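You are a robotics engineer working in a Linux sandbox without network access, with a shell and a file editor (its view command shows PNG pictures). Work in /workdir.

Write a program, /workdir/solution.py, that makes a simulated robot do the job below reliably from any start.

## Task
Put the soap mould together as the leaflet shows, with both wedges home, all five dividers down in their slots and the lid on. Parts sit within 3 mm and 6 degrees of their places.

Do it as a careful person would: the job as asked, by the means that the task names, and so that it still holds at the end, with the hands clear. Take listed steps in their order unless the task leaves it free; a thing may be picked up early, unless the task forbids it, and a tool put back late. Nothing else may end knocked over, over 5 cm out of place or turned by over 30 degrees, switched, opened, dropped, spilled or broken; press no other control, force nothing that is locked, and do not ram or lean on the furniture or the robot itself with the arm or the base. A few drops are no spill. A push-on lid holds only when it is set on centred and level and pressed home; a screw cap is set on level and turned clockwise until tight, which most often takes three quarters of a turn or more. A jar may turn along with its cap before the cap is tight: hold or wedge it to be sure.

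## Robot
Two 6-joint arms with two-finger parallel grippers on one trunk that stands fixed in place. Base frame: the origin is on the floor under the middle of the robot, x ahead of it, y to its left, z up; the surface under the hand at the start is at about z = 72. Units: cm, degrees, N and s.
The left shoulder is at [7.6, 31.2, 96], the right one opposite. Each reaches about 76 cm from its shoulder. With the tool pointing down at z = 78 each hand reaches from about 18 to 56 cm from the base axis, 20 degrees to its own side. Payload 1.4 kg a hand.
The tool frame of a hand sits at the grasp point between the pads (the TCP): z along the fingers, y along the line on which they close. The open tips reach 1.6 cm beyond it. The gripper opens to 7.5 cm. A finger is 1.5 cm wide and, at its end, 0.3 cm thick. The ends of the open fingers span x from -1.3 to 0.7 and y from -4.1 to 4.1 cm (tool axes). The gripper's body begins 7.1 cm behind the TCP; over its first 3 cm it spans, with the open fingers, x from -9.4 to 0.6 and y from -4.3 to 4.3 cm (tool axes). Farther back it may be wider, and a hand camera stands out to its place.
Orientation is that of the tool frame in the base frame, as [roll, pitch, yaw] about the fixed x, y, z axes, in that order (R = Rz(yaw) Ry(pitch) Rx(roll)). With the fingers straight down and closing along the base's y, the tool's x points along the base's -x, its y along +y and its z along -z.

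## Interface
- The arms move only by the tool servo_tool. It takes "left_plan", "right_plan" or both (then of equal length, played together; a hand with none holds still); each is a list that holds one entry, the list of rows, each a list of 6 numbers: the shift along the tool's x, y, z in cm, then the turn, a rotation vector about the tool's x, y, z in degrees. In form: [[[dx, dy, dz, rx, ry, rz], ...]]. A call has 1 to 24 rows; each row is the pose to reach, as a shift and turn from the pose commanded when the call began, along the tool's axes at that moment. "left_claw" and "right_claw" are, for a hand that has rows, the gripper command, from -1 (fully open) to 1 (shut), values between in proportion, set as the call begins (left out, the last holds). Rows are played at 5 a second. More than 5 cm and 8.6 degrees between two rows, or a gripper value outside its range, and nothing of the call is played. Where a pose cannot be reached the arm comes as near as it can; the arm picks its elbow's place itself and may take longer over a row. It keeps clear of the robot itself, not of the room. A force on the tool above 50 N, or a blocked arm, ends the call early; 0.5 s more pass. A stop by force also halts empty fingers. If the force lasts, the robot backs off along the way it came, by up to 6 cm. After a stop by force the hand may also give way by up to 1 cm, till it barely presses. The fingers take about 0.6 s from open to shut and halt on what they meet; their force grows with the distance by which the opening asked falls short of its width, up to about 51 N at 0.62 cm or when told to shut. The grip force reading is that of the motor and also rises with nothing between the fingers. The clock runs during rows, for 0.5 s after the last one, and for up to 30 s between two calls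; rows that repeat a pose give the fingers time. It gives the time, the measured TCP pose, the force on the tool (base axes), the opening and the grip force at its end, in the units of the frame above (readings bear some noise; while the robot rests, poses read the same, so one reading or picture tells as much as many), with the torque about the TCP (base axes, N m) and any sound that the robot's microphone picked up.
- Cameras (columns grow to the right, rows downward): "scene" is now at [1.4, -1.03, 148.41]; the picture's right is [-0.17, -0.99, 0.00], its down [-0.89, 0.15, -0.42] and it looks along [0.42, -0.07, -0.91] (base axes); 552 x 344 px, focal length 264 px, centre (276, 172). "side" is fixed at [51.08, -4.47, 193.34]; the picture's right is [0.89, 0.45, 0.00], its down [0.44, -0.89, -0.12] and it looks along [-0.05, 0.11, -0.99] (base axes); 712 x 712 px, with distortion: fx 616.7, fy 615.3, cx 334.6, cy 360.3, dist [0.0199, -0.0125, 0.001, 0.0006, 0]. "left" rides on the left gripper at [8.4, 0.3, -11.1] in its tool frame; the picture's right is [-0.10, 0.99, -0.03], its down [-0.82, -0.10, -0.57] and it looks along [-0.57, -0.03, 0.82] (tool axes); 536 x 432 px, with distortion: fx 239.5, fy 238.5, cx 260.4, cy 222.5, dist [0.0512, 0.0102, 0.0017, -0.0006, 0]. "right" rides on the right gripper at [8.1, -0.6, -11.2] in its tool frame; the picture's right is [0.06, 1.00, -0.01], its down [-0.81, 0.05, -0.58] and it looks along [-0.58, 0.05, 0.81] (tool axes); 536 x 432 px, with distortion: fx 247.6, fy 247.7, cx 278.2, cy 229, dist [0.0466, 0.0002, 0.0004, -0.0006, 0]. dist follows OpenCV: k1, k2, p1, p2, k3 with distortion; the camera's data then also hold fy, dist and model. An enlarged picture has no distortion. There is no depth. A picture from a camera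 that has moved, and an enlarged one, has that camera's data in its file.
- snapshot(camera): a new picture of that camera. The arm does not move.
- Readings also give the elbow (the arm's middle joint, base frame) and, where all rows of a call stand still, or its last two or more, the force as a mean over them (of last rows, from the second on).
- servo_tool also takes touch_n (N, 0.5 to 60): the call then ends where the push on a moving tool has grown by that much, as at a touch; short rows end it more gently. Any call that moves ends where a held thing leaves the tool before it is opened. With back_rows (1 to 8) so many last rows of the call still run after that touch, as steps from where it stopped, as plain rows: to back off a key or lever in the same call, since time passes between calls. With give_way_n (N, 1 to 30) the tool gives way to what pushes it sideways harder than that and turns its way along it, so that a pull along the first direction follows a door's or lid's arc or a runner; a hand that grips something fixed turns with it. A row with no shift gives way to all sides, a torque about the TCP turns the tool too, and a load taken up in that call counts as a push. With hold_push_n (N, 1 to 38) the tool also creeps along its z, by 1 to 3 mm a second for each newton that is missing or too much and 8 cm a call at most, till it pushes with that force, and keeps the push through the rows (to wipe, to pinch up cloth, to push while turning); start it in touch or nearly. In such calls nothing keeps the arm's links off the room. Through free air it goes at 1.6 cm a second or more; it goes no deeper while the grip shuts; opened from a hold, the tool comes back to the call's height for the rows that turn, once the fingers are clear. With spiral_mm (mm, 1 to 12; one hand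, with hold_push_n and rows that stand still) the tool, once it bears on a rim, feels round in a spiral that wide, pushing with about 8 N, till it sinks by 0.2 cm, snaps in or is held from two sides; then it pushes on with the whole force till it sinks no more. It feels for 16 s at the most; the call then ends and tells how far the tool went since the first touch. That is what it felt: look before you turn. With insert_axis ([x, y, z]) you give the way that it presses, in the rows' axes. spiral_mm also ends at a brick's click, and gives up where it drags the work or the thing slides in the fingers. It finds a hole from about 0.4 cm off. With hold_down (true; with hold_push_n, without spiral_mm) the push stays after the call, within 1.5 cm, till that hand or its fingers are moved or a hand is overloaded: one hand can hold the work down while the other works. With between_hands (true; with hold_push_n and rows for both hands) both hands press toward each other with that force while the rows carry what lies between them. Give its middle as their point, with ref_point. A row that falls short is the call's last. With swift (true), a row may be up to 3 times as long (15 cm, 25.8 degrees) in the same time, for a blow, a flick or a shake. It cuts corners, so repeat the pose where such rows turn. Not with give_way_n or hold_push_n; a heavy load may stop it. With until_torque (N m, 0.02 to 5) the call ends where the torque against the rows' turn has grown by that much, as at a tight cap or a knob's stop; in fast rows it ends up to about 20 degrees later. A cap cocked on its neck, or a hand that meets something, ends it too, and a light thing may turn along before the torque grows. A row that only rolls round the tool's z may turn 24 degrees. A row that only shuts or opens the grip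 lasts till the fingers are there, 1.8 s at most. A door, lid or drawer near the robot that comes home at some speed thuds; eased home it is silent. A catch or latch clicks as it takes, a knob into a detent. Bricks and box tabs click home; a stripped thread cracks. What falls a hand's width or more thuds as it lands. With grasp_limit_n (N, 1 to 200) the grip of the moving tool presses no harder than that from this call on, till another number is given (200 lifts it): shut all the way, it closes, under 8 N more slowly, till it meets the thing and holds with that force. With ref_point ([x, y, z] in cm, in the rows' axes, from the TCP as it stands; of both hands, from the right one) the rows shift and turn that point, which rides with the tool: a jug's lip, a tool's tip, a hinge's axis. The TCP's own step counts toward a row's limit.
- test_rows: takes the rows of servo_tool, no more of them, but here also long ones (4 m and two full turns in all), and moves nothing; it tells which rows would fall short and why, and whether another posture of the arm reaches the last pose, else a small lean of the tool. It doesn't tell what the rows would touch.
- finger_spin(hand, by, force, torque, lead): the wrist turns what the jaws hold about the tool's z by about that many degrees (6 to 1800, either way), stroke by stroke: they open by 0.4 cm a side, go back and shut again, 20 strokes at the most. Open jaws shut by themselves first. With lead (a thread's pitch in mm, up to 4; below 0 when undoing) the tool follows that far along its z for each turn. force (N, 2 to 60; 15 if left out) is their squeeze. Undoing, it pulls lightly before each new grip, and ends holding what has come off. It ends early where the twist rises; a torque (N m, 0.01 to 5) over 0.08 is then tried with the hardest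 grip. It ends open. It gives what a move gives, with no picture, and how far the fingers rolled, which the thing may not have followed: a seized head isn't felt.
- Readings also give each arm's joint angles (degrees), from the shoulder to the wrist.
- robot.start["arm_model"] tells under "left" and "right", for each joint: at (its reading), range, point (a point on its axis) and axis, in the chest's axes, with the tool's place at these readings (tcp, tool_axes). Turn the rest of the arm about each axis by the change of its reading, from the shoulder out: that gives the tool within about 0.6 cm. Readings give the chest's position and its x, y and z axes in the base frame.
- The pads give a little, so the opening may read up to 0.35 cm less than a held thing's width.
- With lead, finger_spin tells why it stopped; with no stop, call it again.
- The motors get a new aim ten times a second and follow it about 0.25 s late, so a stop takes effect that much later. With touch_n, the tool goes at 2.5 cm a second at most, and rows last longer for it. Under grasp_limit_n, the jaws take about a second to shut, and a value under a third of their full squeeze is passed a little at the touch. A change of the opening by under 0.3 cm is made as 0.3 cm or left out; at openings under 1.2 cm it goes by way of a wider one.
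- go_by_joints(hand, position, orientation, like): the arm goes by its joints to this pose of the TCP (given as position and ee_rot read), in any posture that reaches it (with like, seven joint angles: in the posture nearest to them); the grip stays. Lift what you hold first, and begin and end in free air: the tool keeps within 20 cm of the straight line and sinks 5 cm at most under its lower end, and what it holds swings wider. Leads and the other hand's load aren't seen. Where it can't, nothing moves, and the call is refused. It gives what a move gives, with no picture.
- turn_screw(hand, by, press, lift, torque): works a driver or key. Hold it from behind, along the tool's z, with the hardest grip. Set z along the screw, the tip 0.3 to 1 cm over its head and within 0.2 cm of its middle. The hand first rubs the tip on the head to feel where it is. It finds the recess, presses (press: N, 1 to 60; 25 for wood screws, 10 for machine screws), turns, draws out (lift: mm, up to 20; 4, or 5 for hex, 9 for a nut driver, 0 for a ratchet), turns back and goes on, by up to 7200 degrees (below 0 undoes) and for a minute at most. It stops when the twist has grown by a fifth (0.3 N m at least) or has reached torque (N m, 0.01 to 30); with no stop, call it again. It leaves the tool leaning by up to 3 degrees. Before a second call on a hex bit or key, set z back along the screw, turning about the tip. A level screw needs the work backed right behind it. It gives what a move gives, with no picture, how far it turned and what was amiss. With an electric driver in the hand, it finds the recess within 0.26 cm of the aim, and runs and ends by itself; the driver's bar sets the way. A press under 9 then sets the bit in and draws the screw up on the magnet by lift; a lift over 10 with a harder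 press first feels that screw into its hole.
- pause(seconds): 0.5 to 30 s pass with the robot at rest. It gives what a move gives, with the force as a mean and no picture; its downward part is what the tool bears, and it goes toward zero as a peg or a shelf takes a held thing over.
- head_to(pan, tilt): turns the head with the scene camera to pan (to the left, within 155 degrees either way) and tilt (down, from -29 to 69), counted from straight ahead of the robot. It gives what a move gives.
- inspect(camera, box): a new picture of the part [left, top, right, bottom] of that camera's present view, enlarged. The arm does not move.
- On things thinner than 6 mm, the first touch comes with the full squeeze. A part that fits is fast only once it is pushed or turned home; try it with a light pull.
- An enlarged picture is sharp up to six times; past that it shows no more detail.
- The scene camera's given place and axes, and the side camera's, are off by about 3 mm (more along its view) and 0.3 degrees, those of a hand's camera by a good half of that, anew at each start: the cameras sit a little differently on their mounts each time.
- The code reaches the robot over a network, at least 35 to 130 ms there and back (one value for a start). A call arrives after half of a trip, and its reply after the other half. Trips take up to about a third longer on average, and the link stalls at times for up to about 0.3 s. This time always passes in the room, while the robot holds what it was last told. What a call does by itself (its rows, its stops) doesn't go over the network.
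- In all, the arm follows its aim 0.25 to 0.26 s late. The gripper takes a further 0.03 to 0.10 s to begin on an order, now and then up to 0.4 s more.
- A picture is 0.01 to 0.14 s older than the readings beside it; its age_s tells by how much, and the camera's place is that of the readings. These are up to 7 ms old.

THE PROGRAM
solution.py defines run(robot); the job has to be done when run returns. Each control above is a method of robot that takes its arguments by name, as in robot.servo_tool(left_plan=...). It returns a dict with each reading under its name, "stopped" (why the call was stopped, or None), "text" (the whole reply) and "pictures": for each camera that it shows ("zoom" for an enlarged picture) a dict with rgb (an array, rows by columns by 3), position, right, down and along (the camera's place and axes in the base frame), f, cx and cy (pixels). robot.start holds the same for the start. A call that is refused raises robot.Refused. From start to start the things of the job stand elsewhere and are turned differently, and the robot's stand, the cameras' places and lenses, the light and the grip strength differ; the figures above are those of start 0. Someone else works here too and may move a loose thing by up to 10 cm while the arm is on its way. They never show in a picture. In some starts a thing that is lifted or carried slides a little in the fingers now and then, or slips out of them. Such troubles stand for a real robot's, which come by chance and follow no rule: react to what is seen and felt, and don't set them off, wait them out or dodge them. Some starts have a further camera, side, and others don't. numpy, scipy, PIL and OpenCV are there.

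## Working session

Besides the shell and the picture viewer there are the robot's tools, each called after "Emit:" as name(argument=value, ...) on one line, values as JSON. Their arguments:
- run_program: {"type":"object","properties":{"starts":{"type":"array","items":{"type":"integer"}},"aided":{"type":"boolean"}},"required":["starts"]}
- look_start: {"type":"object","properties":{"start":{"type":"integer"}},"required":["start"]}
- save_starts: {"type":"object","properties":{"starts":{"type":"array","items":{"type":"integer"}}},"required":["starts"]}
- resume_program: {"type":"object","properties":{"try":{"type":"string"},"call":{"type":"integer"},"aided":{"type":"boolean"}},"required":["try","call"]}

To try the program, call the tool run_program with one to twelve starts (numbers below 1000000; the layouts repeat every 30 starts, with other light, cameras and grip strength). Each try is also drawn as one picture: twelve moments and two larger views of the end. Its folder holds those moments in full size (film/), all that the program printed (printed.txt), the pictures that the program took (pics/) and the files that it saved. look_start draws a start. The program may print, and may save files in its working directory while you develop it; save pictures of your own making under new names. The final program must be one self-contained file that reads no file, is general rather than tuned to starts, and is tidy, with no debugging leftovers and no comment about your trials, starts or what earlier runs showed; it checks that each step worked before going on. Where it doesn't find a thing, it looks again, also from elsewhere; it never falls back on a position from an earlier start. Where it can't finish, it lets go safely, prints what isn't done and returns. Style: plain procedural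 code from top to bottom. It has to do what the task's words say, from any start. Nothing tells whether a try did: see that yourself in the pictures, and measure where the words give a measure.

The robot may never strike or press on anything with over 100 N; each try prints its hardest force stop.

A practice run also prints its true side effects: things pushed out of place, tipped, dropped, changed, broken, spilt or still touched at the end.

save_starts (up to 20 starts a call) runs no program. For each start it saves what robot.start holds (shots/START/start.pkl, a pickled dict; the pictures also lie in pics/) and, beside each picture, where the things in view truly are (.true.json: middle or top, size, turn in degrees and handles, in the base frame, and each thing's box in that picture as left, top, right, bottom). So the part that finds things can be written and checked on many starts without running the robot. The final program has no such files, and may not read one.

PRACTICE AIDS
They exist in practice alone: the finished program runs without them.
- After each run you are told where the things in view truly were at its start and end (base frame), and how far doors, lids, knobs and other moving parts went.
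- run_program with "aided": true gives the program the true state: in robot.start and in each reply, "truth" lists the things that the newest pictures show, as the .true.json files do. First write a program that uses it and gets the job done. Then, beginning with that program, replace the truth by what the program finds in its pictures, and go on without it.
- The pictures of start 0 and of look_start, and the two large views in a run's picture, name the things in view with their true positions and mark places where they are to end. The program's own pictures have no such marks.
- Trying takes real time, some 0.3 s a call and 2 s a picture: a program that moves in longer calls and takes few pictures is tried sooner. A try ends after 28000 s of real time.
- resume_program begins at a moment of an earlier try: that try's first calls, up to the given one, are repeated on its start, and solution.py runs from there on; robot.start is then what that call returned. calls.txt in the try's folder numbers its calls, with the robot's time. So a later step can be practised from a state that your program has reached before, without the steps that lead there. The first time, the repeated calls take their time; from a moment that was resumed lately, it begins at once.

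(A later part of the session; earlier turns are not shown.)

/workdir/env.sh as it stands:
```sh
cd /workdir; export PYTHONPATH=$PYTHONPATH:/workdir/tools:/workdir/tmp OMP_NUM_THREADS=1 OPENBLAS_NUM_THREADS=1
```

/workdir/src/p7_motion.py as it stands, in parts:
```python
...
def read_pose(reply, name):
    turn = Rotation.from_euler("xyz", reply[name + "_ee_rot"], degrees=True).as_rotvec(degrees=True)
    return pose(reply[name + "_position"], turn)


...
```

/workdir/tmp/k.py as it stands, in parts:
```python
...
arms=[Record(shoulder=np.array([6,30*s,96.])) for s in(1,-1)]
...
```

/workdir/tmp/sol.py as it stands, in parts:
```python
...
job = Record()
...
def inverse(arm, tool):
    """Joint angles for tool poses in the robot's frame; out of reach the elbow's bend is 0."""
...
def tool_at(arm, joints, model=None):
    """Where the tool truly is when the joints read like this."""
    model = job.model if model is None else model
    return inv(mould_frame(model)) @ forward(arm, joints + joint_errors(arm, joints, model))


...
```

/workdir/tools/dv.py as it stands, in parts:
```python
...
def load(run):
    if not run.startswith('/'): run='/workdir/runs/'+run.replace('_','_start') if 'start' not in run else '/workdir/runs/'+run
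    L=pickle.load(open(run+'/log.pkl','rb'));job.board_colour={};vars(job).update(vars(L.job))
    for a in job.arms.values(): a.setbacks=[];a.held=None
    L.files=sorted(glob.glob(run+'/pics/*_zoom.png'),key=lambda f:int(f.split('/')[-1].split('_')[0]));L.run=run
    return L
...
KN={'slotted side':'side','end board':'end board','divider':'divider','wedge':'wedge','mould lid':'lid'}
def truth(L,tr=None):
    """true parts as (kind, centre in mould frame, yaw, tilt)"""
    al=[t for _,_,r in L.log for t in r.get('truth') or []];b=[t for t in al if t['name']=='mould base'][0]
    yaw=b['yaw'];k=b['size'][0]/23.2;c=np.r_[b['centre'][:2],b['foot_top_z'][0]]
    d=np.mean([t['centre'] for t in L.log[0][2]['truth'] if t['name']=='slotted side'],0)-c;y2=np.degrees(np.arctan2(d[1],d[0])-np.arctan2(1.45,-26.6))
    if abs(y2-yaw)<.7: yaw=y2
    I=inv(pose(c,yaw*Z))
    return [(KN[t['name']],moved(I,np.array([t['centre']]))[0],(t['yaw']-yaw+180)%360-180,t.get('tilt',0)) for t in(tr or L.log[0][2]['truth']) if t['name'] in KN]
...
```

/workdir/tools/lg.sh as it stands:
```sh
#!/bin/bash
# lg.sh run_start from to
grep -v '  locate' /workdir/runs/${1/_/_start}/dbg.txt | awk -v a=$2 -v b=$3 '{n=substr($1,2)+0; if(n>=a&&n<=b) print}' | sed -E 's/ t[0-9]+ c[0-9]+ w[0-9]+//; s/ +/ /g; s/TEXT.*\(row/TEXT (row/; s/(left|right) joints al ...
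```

View /workdir/runs/015_start42/film.png

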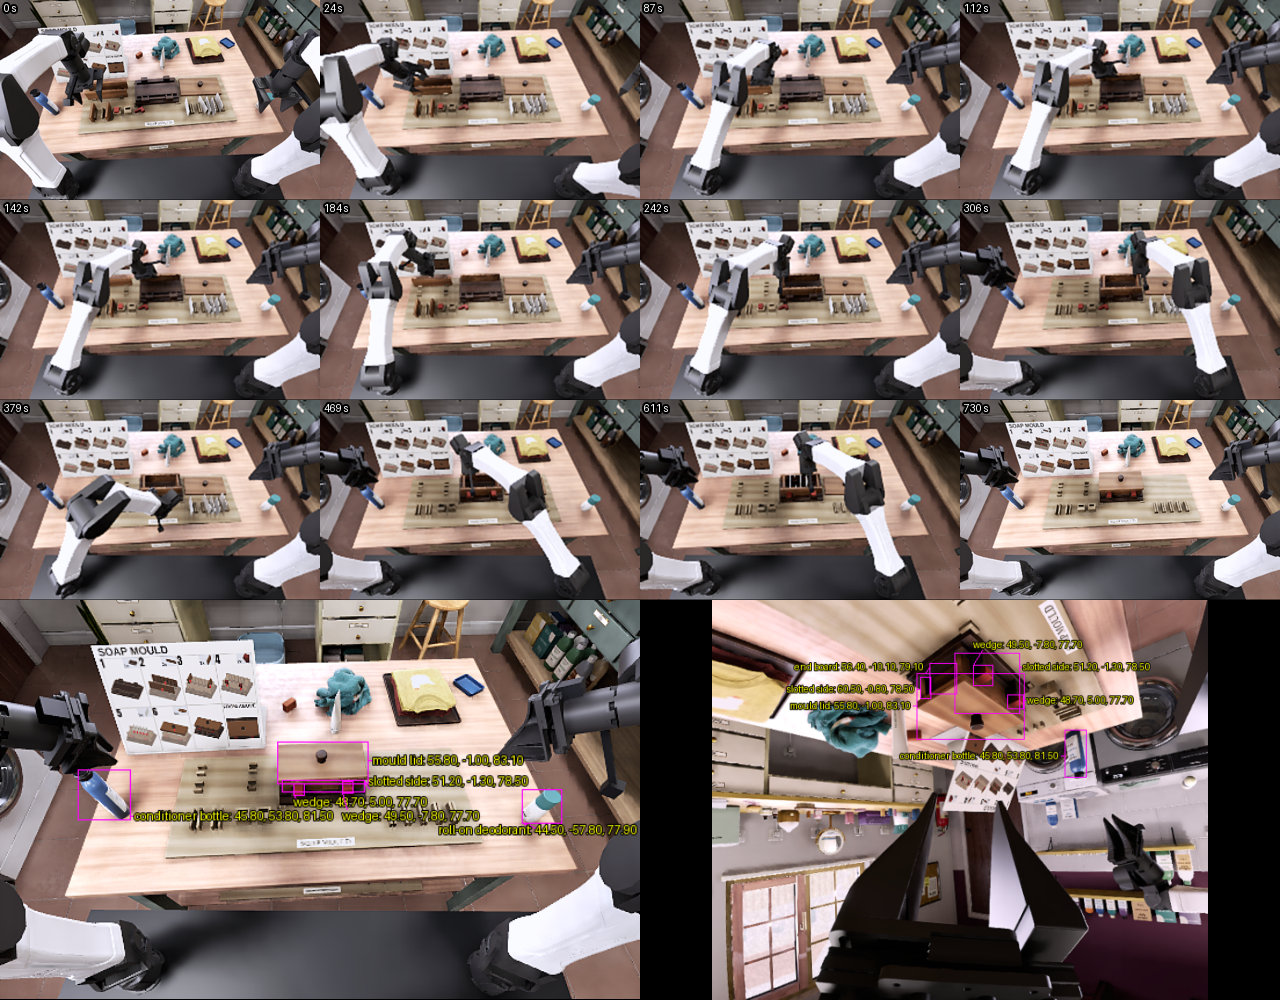

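```bash
. /workdir/env.sh; cd /workdir; python - <<'E'
from dv import *
for r,ns in(('015_31',(46,47,48,49)),('015_39',(125,126,127))):
    L=load(r)
    for n in ns:
        name,kw,rep=L.log[n];h='left' if 'left_plan' in kw else 'right'
        print(n,name,len(kw[h+'_plan'][0]),{k:v for k,v in kw.items() if 'plan' not in k},rep['t'],rep[h+'_position'],rep[h+'_opening'],rep[h+'_grasp_force'],rep['text'].split('\n')[0][:150],[l for l in rep['text'].split('\n') if 'ound' in l or 'thud' in l])
E
tools/lg.sh 015_39 120 215 | head -50; tools/lg.sh 015_34 40 135 | grep -v "line_up\|sink" | head -40
```

```text
46 servo_tool 2 {'grasp_limit_n': 10, 'left_claw': 1.0} 99.7 [46.48, 27.57, 74.74] 1.34 10.0 t: 99.7 []
47 servo_tool 2 {'grasp_limit_n': 200, 'left_claw': 1.0} 100.7 [46.47, 27.55, 74.74] 1.3 51.0 t: 100.7 []
48 servo_tool 5 {} 102.3 [46.19, 27.63, 78.1] 1.3 51.1 t: 102.3 []
49 servo_tool 15 {} 103.9 [46.13, 21.21, 84.61] 0.0 39.0 t: 103.9 []
125 servo_tool 2 {'grasp_limit_n': 200, 'right_claw': 1.0} 182.7 [38.19, 5.3, 75.4] 1.09 56.1 t: 182.7 []
126 servo_tool 6 {} 184.6 [37.99, 5.04, 78.68] 1.09 56.4 t: 184.6 []
127 servo_tool 11 {} 187.1 [43.3, -7.27, 85.32] 0.0 43.0 t: 187.1 []
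[121 p63] track end board True .75 [-.01 . .05 -.36 .25 .19] [62, 63]
[121 p63] line_up True 2 [-.17 .02 -.03 -1.03 .1 -.24]
[126 p63] picked True 1.09
[127 p63] STOPPED servo_tool stopped in row 7 (right hand): the held thing left the tool; the commanded pose is now the measured one
[127 p63] insert False .0 [-8.91 .01 5.04]
[129 p63] put None hold [. . . . . .]
[132 p66] track end board False .75 [-. . -. -. -. .] [64, 65, 66]
[132 p66] SEARCH end board [-14.58 -4.08 12.85]
[143 p71] found True .91 [-14.6 -2.76 .91] [-. .99 -.16]
[143 p71] PICK end board right [-33.19 -11.74 2.56] w 1.16 slack 1.4 cost 3.78 lean .0 .0 to [-8.91 .01 5.04]
[147 p73] track end board True .71 [ .05 .04 -.18 -.08 .52 .09] [72, 73]
[147 p73] line_up True 2 [-.01 -.1 .04 .12 -.71 -.39]
[152 p73] picked True 1.06
[157 p76] track end board True .89 [ .02 .03 -.01 .43 -.53 .45] [74, 75, 76]
[157 p76] line_up True 3 [-.12 .34 -.07 .55 -.36 .9 ]
[160 p77] line_up True 1 [-.04 .02 -.06 .22 .04 .18]
[161 p77] sink True 1 -.05 [-1.3 .2 -.4]
[162 p77] sink True 1 -.06 [-1.1 . -.4]
[163 p77] sink True 1 .29 [-1.2 .7 3.3]
[166 p80] track end board True .83 [-.05 -.15 .1 -3.72 -.12 -.4 ] [78, 79, 80]
[166 p80] insert True 1.06 [-8.91 .01 5.04]
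[168 p80] put None hold [ .02 .01 -.09 3.02 -.66 -1.29]
[171 p83] track end board True .75 [-. -.04 -.03 .26 .09 .02] [81, 82, 83]
[171 p83] PICK end board right [-8.76 .04 5.13] w 1.16 slack 1.4 cost .3 lean .0 .0 to [-8.91 .01 5.04]
[176 p86] track end board True .79 [ .01 -. -. .07 .08 -.21] [84, 85, 86]
[176 p86] line_up True 3 [-.17 .04 .07 .43 -.88 -.65]
[181 p86] picked True 1.09
[186 p89] track end board True .85 [ .18 .06 .35 .92 -.58 .73] [87, 88, 89]
[186 p89] line_up True 3 [ .09 .05 -.06 .27 -.74 .97]
[189 p90] line_up True 1 [ .04 -. .02 .26 -.18 .2 ]
[190 p90] sink True 1 .09 [ . .2 -.2]
[192 p90] sink True 2 .05 [.7 .6 .4]
[197 p90] sink False 5 1.5 [1.7 .7 7.6]
[202 p93] track end board True .85 [-.05 -.03 .12 -1.3 .62 -.42] [91, 92, 93]
[204 p94] line_up True 4 [ .04 .05 .15 -.32 -.29 -.07]
[205 p94] sink True 1 .11 [.3 .2 . ]
[208 p94] sink True 3 .37 [.1 1.8 1.2]
[213 p94] sink False 5 1.9 [-.2 1.4 5.7]
[42 p22] track side True .81 [ .03 -.02 -. -.53 .21 .07] [20, 21, 22]
[50 p24] STOPPED servo_tool stopped in row 5 (right hand): the held thing left the tool; the commanded pose is now the measured one
[52 p24] picked True 1.54
[59 p27] track side True .83 [-.51 -.04 .08 -.68 8.47 .53] [25, 26, 27]
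[63 p30] track side True .86 [-.01 -.01 -.01 .05 .15 -.08] [28, 29, 30]
[68 p33] track side True .85 [-.02 .01 .03 -.38 -.01 -.11] [31, 32, 33]
[71 p33] insert True 1.36 [. 4.69 4.42]
[74 p33] put None hold [-.11 -.01 .21 -1.07 -8.61 -.09]
[77 p36] track side True .85 [ .06 .06 .11 .29 .09 -.14] [34, 35, 36]
[77 p36] FILLED side [ .06 .06 .11 .29 .09 -.14]
[77 p36] PICK side right [-27.3 4.45 3.02] w 1.38 slack 1.4 cost 6.18 lean 6 0 to [ . -4.66 4.42]
[83 p39] track side True .71 [-. .05 .02 -.1 .03 -.13] [37, 38, 39]
[89 p43] track side True .7 [ .03 -.09 .07 -.55 .19 .41] [41, 42, 43]
[95 p43] STOPPED servo_tool stopped in row 4 (right hand): the held thing left the tool; the commanded pose is now the measured one
[97 p43] picked False 3.1
[100 p46] track side True .74 [ .5 -.5 -.02 16.35 -.39 -.57] [44, 45, 46]
[100 p46] PICK side right [-26.77 3.92 3.09] w 1.38 slack 1.4 cost 2.73 lean 0 0 to [ . -4.66 4.42]
[106 p49] track side True .75 [-. . -.02 -.24 -.09 .06] [47, 48, 49]
[113 p50] STOPPED servo_tool stopped in row 5 (right hand): the held thing left the tool; the commanded pose is now the measured one
[115 p50] picked False 2.81
[118 p53] track side True .71 [ .54 .51 -.13 -16.08 .48 .39] [51, 52, 53]
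[118 p53] PICK side right [-26.23 4.45 3.08] w 1.38 slack 1.4 cost 6.42 lean 12 0 to [ . -4.66 4.42]
[124 p56] track side True .75 [ . -.01 .01 -.32 .08 .09] [54, 55, 56]
[130 p56] picked True 1.32
[135 p59] track side True .86 [ .1 -.04 -.79 -.39 -.22 .03] [57, 58, 59]
```

```bash
. /workdir/env.sh; cd /workdir; grep FILLED runs/015_start39/dbg.txt; python tools/dv.py 015_39 1.5 78 79 91 92
```

```text
[80 p42 t130 c50 w218] FILLED side [ 0.01  0.01  0.08  0.1   0.08 -0.04]
[117 p61 t170 c54 w276] FILLED side [ 0.07  0.02  0.05 -0.01  0.03  0.04]
```

View /workdir/tmp/a.png

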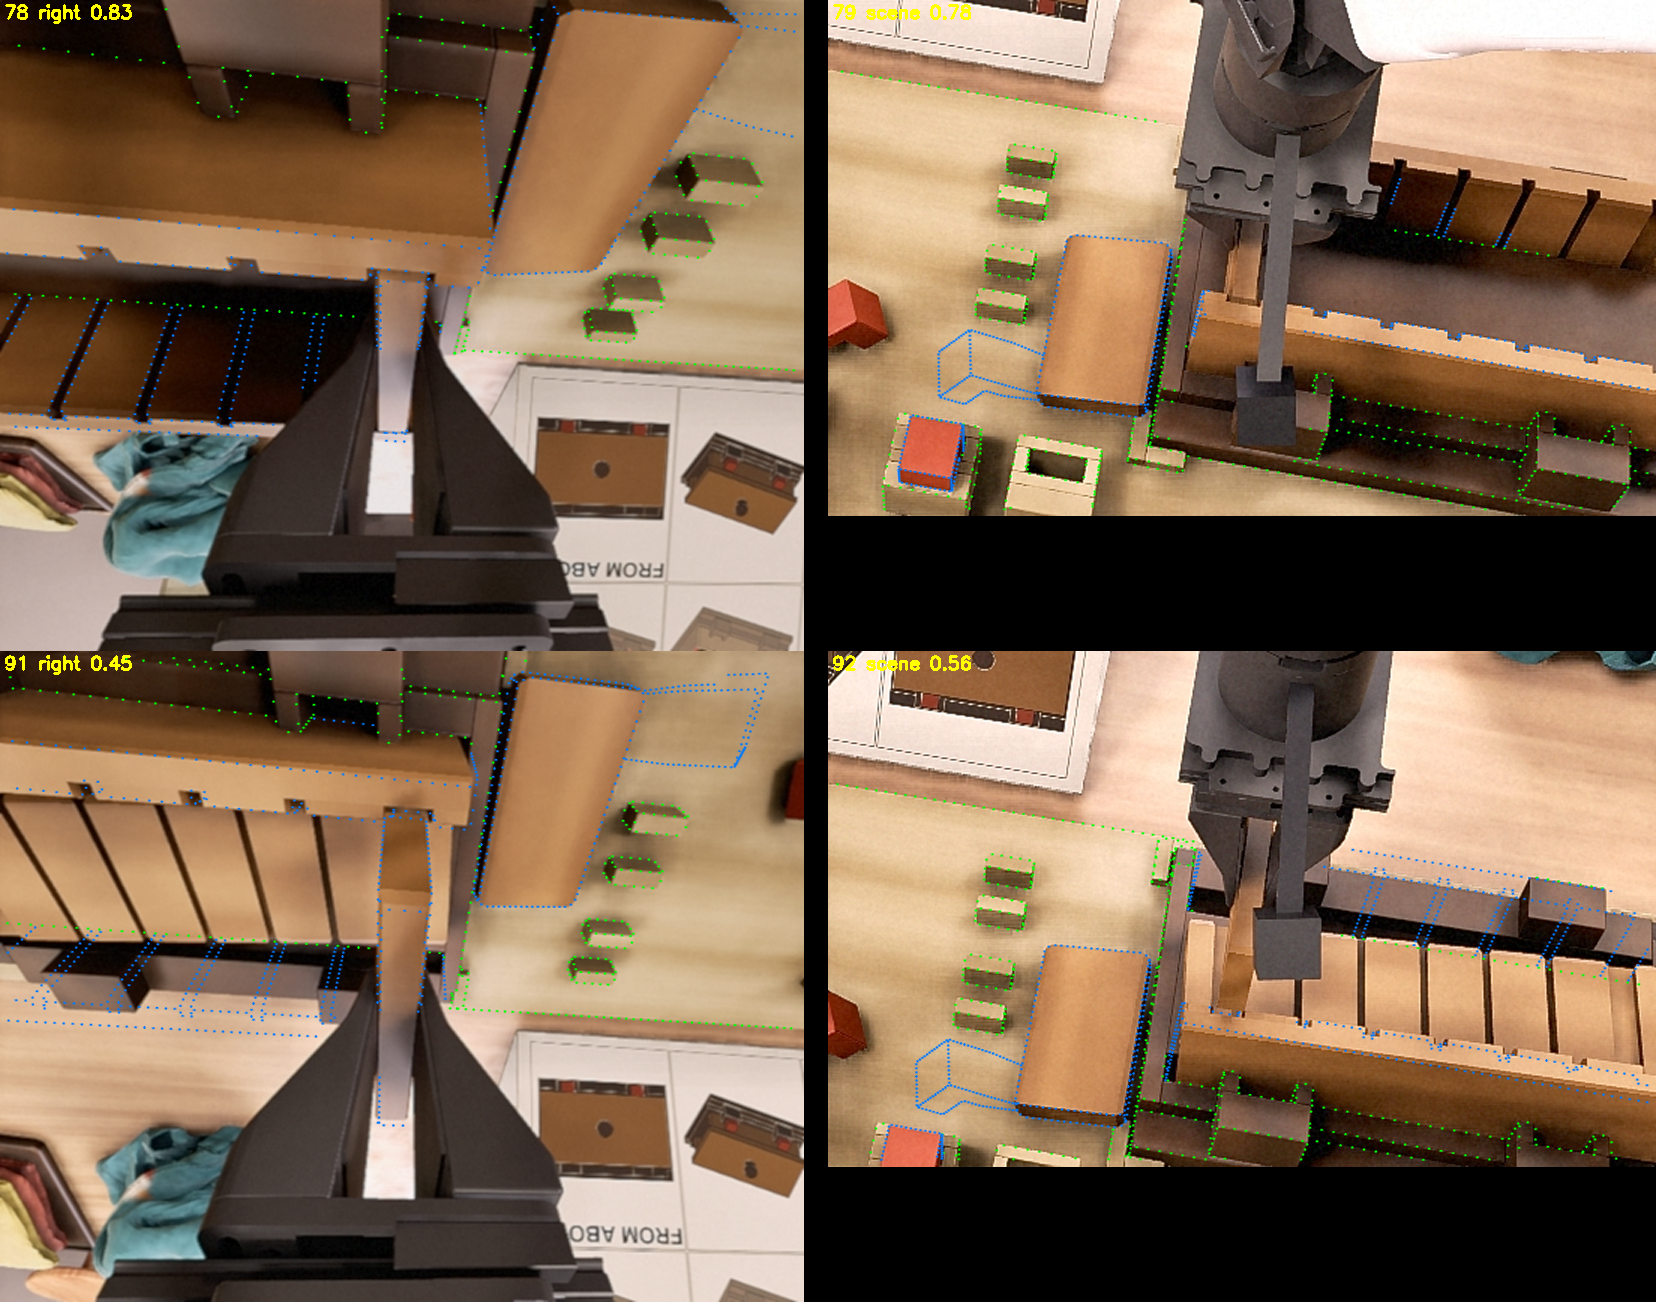

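```bash
. /workdir/env.sh; cd /workdir; cat > tools/calls.py <<'E'
"""calls.py run from to: the moves with the tool in the mould frame"""
from dv import *
L=load(sys.argv[1])
for n in range(int(sys.argv[2]),int(sys.argv[3])+1):
    name,kw,rep=L.log[n]
    if name!='servo_tool': continue
    h='left' if 'left_plan' in kw else 'right';a=job.arms[h];q=inverse(a,read_pose(rep,h));t=tool_at(a,q)
    print(n,h[0],len(kw[h+'_plan'][0]),*[round(v,2) for k,v in kw.items() if 'plan' not in k],'|',t[:3,3],t[:3,2],'bend %.0f'%q[2],'open',rep[h+'_opening'],rep[h+'_grasp_force'],rep[h+'_wrist_force'],(rep['stopped'] or '')[:17])
E
python tools/calls.py 015_34 44 52;python tools/calls.py 015_34 90 97; python tools/calls.py 015_34 108 114; python tools/calls.py 015_34 124 132; python tools/calls.py 015_34 588 595; python tools/dv.py 015_34 1 47 48 49 57 58 59
```

```text
45 r 5 | [-25.6   -1.69   9.63] [-0.26  0.48 -0.84] bend 20 open 4.1 0.1 [3.1, 3.2, -0.4] 
47 r 6 | [-25.37  -1.81   6.42] [-0.25  0.48 -0.84] bend 23 open 4.1 0.1 [-0.6, -1.4, 0.9] 
48 r 3 | [-25.41  -1.75   6.1 ] [-0.26  0.48 -0.84] bend 24 open 4.1 0.0 [-0.1, 0.2, 0.7] 
49 r 2 10 1.0 | [-25.45  -1.86   5.85] [-0.27  0.47 -0.84] bend 25 open 2.04 6.5 [-1.2, -0.3, 2.7] 
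50 r 10 | [-25.56  -2.82   5.89] [-0.27  0.48 -0.84] bend 30 open 1.71 12.2 [-1.7, -1.2, -1.3] stopped in row 5 
51 r 2 200 1.0 | [-25.6   -2.84   5.93] [-0.27  0.48 -0.84] bend 30 open 1.62 52.7 [0.4, -0.2, 2.5] 
52 r 6 | [-25.54  -3.11   6.42] [-0.28  0.45 -0.85] bend 30 open 1.54 47.8 [4.3, 1.5, -3.9] 
90 r 5 | [-19.5    4.21   6.18] [-0.71  0.06 -0.7 ] bend 33 open 3.06 0.1 [-1.5, -1.3, 3.0] 
91 r 3 | [-19.55   4.33   6.17] [-0.71  0.07 -0.7 ] bend 33 open 3.06 0.0 [-2.4, -1.0, 3.1] 
92 r 2 10 1.0 | [-19.4    4.43   6.05] [-0.71  0.07 -0.7 ] bend 33 open 1.39 13.1 [-3.6, 0.5, 3.6] 
93 r 9 | [-19.44   3.93   6.27] [-0.71  0.07 -0.7 ] bend 36 open 1.38 12.0 [1.2, 0.1, -0.6] 
94 r 2 200 1.0 | [-19.41   3.93   6.25] [-0.71  0.07 -0.7 ] bend 37 open 1.32 60.2 [3.0, 1.0, -0.8] 
95 r 4 | [-19.29   3.63   8.25] [-0.71  0.06 -0.7 ] bend 37 open 0.0 46.4 [1.0, 0.0, -0.1] stopped in row 4 
96 r 2 200 0.19 | [-19.22   3.69   8.22] [-0.71  0.06 -0.7 ] bend 37 open 3.1 0.2 [0.5, 1.2, 0.0] 
97 r 3 | [-19.3    3.81   8.82] [-0.71  0.06 -0.7 ] bend 36 open 3.1 0.0 [-0.9, -0.5, -0.4] 
109 r 6 | [-21.86   3.11   5.81] [-0.6   0.21 -0.77] bend 38 open 2.81 0.0 [-1.0, -1.4, 0.2] 
110 r 2 | [-21.96   3.21   5.77] [-0.61  0.22 -0.76] bend 39 open 2.81 0.1 [0.3, 0.3, -0.3] 
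111 r 2 10 1.0 | [-21.97   3.29   5.58] [-0.61  0.22 -0.76] bend 38 open 1.39 11.0 [-0.5, -0.4, 2.2] 
112 r 2 200 1.0 | [-21.97   3.28   5.57] [-0.61  0.22 -0.76] bend 39 open 1.35 59.5 [-0.9, -0.8, 2.3] 
113 r 5 | [-21.62   3.25   8.68] [-0.6   0.21 -0.77] bend 38 open 0.0 41.4 [0.7, -0.4, 0.0] stopped in row 5 
114 r 2 200 0.26 | [-21.6    3.26   8.7 ] [-0.6   0.21 -0.77] bend 38 open 2.81 0.0 [0.2, 1.4, -0.1] 
125 r 5 | [-24.12   4.39   6.16] [-0.71  0.14 -0.69] bend 25 open 3.3 0.0 [-3.8, -2.7, 3.5] 
126 r 3 | [-24.15   4.4    6.13] [-0.71  0.14 -0.69] bend 25 open 3.3 0.1 [-4.2, -2.3, 2.8] 
127 r 2 10 1.0 | [-24.2    4.46   6.18] [-0.71  0.14 -0.69] bend 24 open 1.48 14.0 [-2.8, -0.7, 1.7] 
128 r 10 | [-24.03   3.39   6.33] [-0.71  0.14 -0.69] bend 33 open 1.39 7.8 [2.6, 0.7, -1.1] 
129 r 2 200 1.0 | [-23.81   3.37   6.39] [-0.71  0.14 -0.69] bend 33 open 1.32 57.7 [2.6, 0.5, -0.6] 
130 r 3 | [-23.6    3.2    7.45] [-0.7   0.13 -0.7 ] bend 33 open 1.32 57.7 [1.6, 0.3, -1.9] 
131 r 15 | [ 2.19 -4.37 11.42] [-0.7  -0.01 -0.72] bend 88 open 1.32 57.2 [-0.7, 0.7, -0.8] 
132 r 4 | [ 2.27 -4.42 10.39] [-0.7  -0.01 -0.72] bend 89 open 1.32 57.3 [-0.1, 0.3, -1.6] 
588 r 5 | [ -9.2  -17.13   7.74] [-0.14 -0.01 -0.99] bend 84 open 2.64 0.1 [-0.2, -0.5, 0.2] 
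590 r 5 | [ -9.12 -17.09   5.41] [-0.14 -0.01 -0.99] bend 84 open 2.64 0.2 [0.2, 0.1, 0.3] 
591 r 3 | [ -9.08 -17.11   4.86] [-0.14 -0.01 -0.99] bend 84 open 2.64 0.0 [-0.2, 0.4, 0.6] 
592 r 2 10 1.0 | [ -8.91 -17.08   4.7 ] [-0.13  0.   -0.99] bend 85 open 1.18 8.3 [-1.1, 1.4, -0.3] 
593 r 2 200 1.0 | [ -8.93 -17.09   4.7 ] [-0.12 -0.   -0.99] bend 84 open 1.11 57.4 [0.5, 0.7, 2.1] 
594 r 6 | [ -8.83 -17.11   8.08] [-0.12 -0.   -0.99] bend 83 open 0.0 45.3 [-0.4, -0.7, -0.7] stopped in row 6 
595 r 2 200 0.31 | [ -8.82 -17.12   8.07] [-0.12 -0.01 -0.99] bend 83 open 2.6 0.0 [-0.4, 0.5, -0.2] 
```

View /workdir/tmp/a.png

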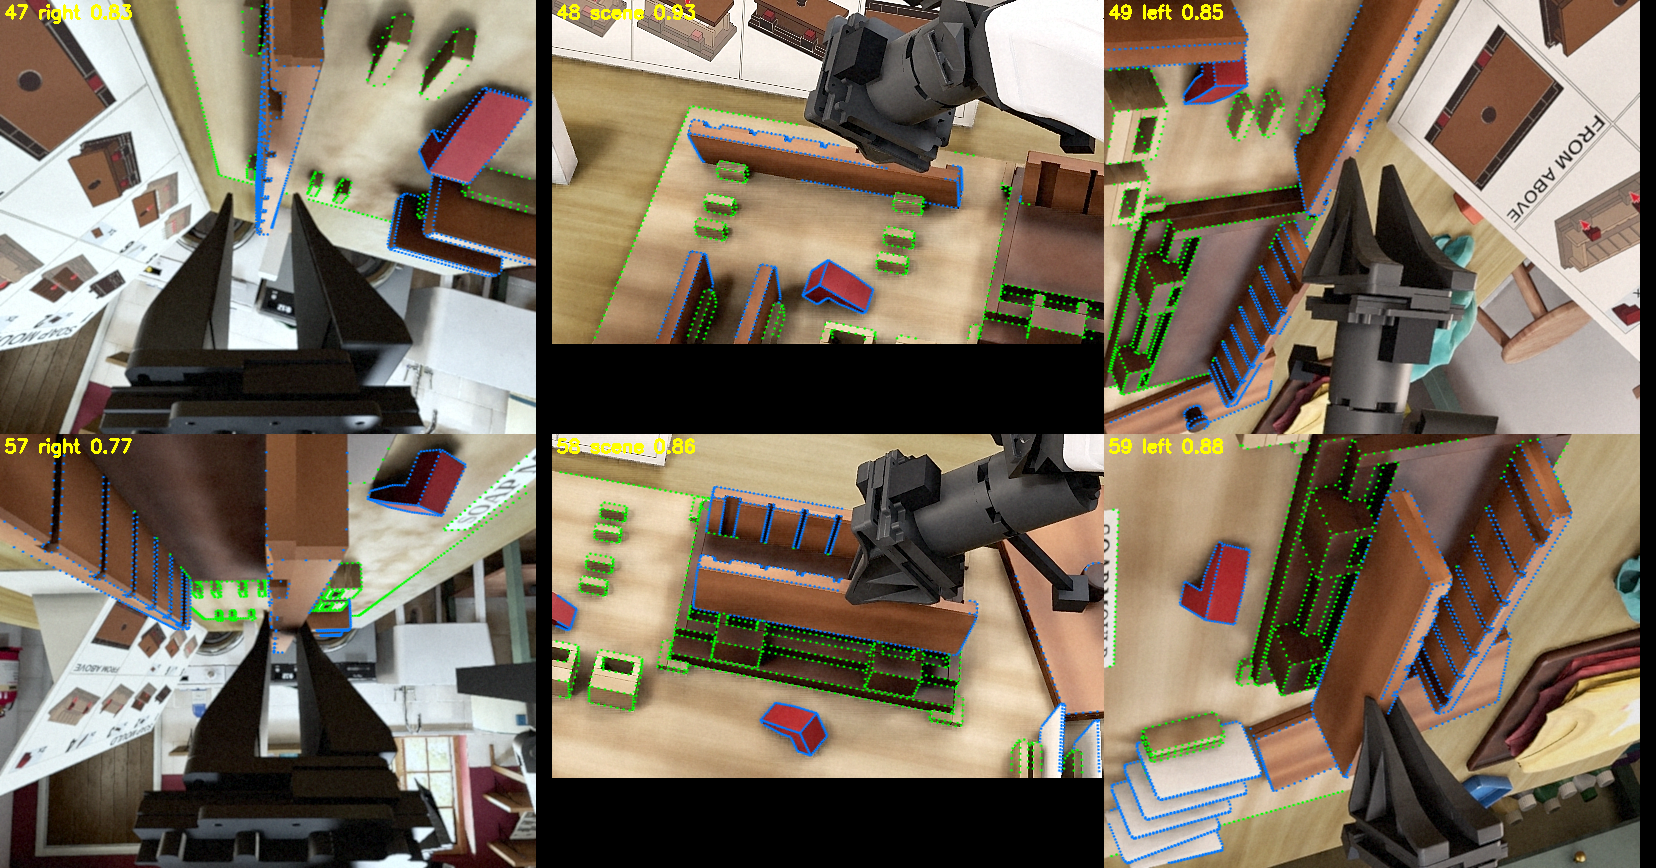

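```bash
. /workdir/env.sh; cd /workdir; python - <<'E'
from dv import *
for r in('015_42','015_34'):
    L=load(r);print(job.scale)
    seen={}
    for _,_,rep in L.log[-260:]:
        for t in rep.get('truth') or []:
            if t['name'] in KN or 'base' in t['name']: seen[(t['name'],round(t['centre'][0]),round(t['centre'][1]))]=t
    b=[t for t in seen.values() if 'base' in t['name']][0];z=b['foot_top_z'][0]
    for t in seen.values():
        if norm(np.subtract(t['centre'],b['centre'])[:2])<10 and t['foot_top_z'][0]-z<(8 if 'lid' in t['name'] else 3.2): print(t['name'],t['size'],np.array(t['foot_top_z'])-z,t.get('tilt'),{k:v for k,v in t.items() if k not in('name','size','foot_top_z','tilt','centre','yaw','box','boxes')})
E
grep -h "put None\|PICK" runs/015_start34/dbg.txt | cut -d']' -f2- | awk '/PICK/{k=$2} /put/{print k,$0}' | sed 's/  */ /g'; tools/lg.sh 015_34 140 560 | grep -v "track.*True" | head -30
```

```text
[1.02 1.02 1.05]
slotted side [21.7, 1.4, 6.5] [1.6 8.1] 0 {}
slotted side [21.7, 1.4, 6.5] [1.6 8.1] 0 {}
end board [1.2, 8.8, 5.4] [2.8 8.1] 0 {}
end board [1.2, 8.8, 5.4] [2.8 8.1] 0 {}
wedge [2.4, 2.7, 4.8] [1.6 6.3] 0 {}
wedge [2.4, 2.7, 4.8] [1.6 6.3] 0 {}
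mould base [23.7, 16.8, 4.8] [0.  4.7] 0 {}
divider [0.3, 8.8, 5.4] [2.8 8.1] 0 {}
divider [0.3, 8.8, 5.4] [2.8 8.1] 0 {}
divider [0.3, 8.8, 5.4] [2.8 8.1] 0 {}
divider [0.3, 8.8, 5.4] [2.8 8.1] 0 {}
divider [0.3, 8.8, 5.4] [2.8 8.1] 0 {}
mould lid [23.2, 12.1, 4.2] [ 7.3 11.5] 0 {}
[1.03 1.03 0.98]
slotted side [22.0, 1.4, 6.1] [1.5 7.6] 0 {}
slotted side [22.0, 1.4, 6.1] [1.5 7.6] 0 {}
end board [1.2, 8.9, 5.0] [2.6 7.6] 0 {}
end board [1.2, 8.9, 5.0] [2.6 7.6] 0 {}
divider [0.3, 8.9, 5.0] [2.6 7.6] 0 {}
wedge [2.4, 2.7, 4.5] [1.5 6. ] 0 {}
wedge [2.4, 2.7, 4.5] [1.5 6. ] 0 {}
mould base [24.0, 17.0, 4.5] [0.  4.5] 0 {}
slotted side [22.0, 1.4, 6.1] [1.5 7.6] 0 {}
divider [0.3, 8.9, 5.0] [2.6 7.6] 0 {}
divider [0.3, 8.9, 5.0] [2.6 7.6] 0 {}
divider [0.3, 8.9, 5.0] [2.6 7.6] 0 {}
divider [0.3, 8.9, 5.0] [2.8 7.9] 1 {}
divider [0.3, 8.9, 5.0] [2.6 7.6] 0 {}
mould lid [23.4, 12.2, 3.9] [ 6.9 10.8] 0 {}
side put None hold [-0.11 -0.01 0.21 -1.07 -8.61 -0.09]
side put None hold [ 0.63 0.02 0.42 -0.2 0.18 -0.09]
end put None hold [-0.4 0.02 -0.3 -0.15 -0.51 0.33]
end put None hold [ 0.1 -0.08 -0.17 -0.21 -0.36 -0.08]
end put None hold [-0.01 0.06 -0.12 0.15 0.92 0.06]
wedge put None hold [ 0.09 0.03 -0.07 0.36 -0.59 -0.59]
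wedge put None hold [-0.21 0.05 -0.2 -0.93 0.68 -0.35]
wedge put None hold [-0.16 -0.05 -0.05 0.22 -1.84 -1.05]
wedge put None hold [ 0.05 0.05 0.05 0.5 1.2 -0.33]
divider put None hold [ 0.3 0.04 -0.08 0.51 -0.29 -0.04]
divider put None hold [-0.14 0.01 -0.1 0.17 0.43 0.71]
divider put None hold [-0.17 -0.15 -0.2 -1.55 -0.34 0.91]
divider put None hold [-0.44 0.06 -0.26 -1. 0.94 0.55]
divider put None hold [-0.19 0.02 -0.12 0.17 1.04 0.54]
divider put None hold [-0.25 0.03 -0.34 0.23 0.06 0.48]
divider put None hold [-0.08 0.04 -0.08 0.36 0.29 0.39]
divider put None hold [-0.15 0.05 -0.17 0.15 -0.12 0.23]
divider put None hold [-0.06 0.05 0.01 0.12 0.25 0.1 ]
lid put None hold [-0.01 -0.1 -0.08 -0.71 -1.62 0.09]
[144 p63] line_up True 3 [ .06 .04 -.03 -.05 -.05 . ]
[145 p63] sink True 1 .34 [-.1 -.4 1.2]
[148 p66] insert True 1.32 [ . -4.66 4.42]
[150 p66] put None hold [ .63 .02 .42 -.2 .18 -.09]
[153 p69] FILLED side [ .05 -.01 .1 .31 -.06 .1 ]
[153 p69] PICK end board right [-28.32 -11.93 2.53] w 1.18 slack 1.4 cost 4.05 lean .0 .0 to [-9.1 .01 4.98]
[158 p71] line_up True 2 [-.1 .1 .13 -1.12 .93 .19]
[163 p71] picked True 1.11
[168 p74] line_up True 3 [-.05 .2 .14 .24 .14 .49]
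[171 p75] line_up True 1 [-.05 .07 .11 .43 .06 .39]
[172 p75] sink True 1 -.1 [ .2 .3 -.9]
[173 p75] sink True 1 -.04 [-.1 .5 -.7]
[174 p75] sink True 1 .28 [-1.7 -.7 2.5]
[186 p83] line_up True 5 [ .1 .06 .11 .23 -.12 -.2 ]
[187 p83] sink True 1 .17 [-.1 .8 -.3]
[188 p83] sink True 1 -.01 [-.3 .2 1.2]
[189 p83] sink True 1 .2 [-1.1 -1.1 1.6]
[201 p91] line_up True 5 [-. .08 -.12 .21 .29 .17]
[202 p91] sink True 1 .23 [-.6 -.1 .1]
[203 p91] sink True 1 .18 [ .1 1.1 -.5]
[204 p91] sink True 1 .24 [ .1 .2 -.6]
[216 p99] line_up True 5 [-. .01 -.08 .04 .07 .1 ]
[217 p99] sink True 1 .08 [-.5 .6 .1]
[218 p99] sink True 1 -.0 [-.4 .9 .3]
[219 p99] sink True 1 .23 [-.5 -.4 1.4]
[231 p107] line_up True 5 [ .16 .1 .24 .29 -.23 .18]
[232 p107] sink True 1 .15 [ 1. .1 -.5]
[233 p107] sink True 1 .13 [ .7 . -.2]
[234 p107] sink True 1 .23 [-1.1 . .2]
[246 p115] line_up True 5 [-. .04 .03 .06 .22 -.24]
```

```bash
. /workdir/env.sh; cd /workdir; tools/lg.sh 015_34 174 208 | grep track; tools/lg.sh 015_34 530 560; python tools/dv.py 015_34 1.5 76 77 78 72
```

```text
[177 p78] track end board True .79 [-.27 .02 .14 -3. -1.8 2.02] [76, 77, 78]
[182 p81] track end board True .94 [ .24 -.02 -.13 2.99 1.72 -1.93] [79, 80, 81]
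[192 p86] track end board True .83 [-.25 .01 .14 -2.82 -1.69 1.89] [84, 85, 86]
[197 p89] track end board True .92 [ .23 -. -.12 2.84 1.67 -1.89] [87, 88, 89]
[207 p94] track end board True .83 [-.24 . .13 -2.72 -1.19 1.5 ] [92, 93, 94]
[532 p267] line_up True 5 [ .05 .04 -.04 .14 .08 .14]
[533 p267] sink True 1 .15 [-.9 -1.6 .7]
[534 p267] sink True 1 .12 [-.7 -.5 -.6]
[535 p267] sink True 1 .23 [-.8 -.8 .7]
[538 p270] track end board True .79 [-.14 .02 .07 -2.96 -1.72 1.88] [268, 269, 270]
[539 p270] insert False 1.11 [-9.1 .01 4.98]
[542 p273] track end board True .86 [ .19 -.01 -.13 2.84 1.67 -2.01] [271, 272, 273]
[544 p273] put None hold [-.4 .02 -.3 -.15 -.51 .33]
[547 p276] track end board False .86 [. . . . . .] [274, 275, 276]
[547 p276] SEARCH end board [-9.03 -.1 9.31]
[556 p281] found True .9 [-9.13 .03 5.09] [. .01 1. ]
[556 p281] FILLED end board [ .01 .04 .1 .51 -.05 .44]
[556 p281] PICK end board left [-33.78 -11.93 2.51] w 1.18 slack 1.4 cost 14.54 lean .0 .0 to [ -9. -17. 2.46]
[560 p283] track end board True .85 [-.02 -.01 -.06 -.01 -.31 -.06] [282, 283]
```

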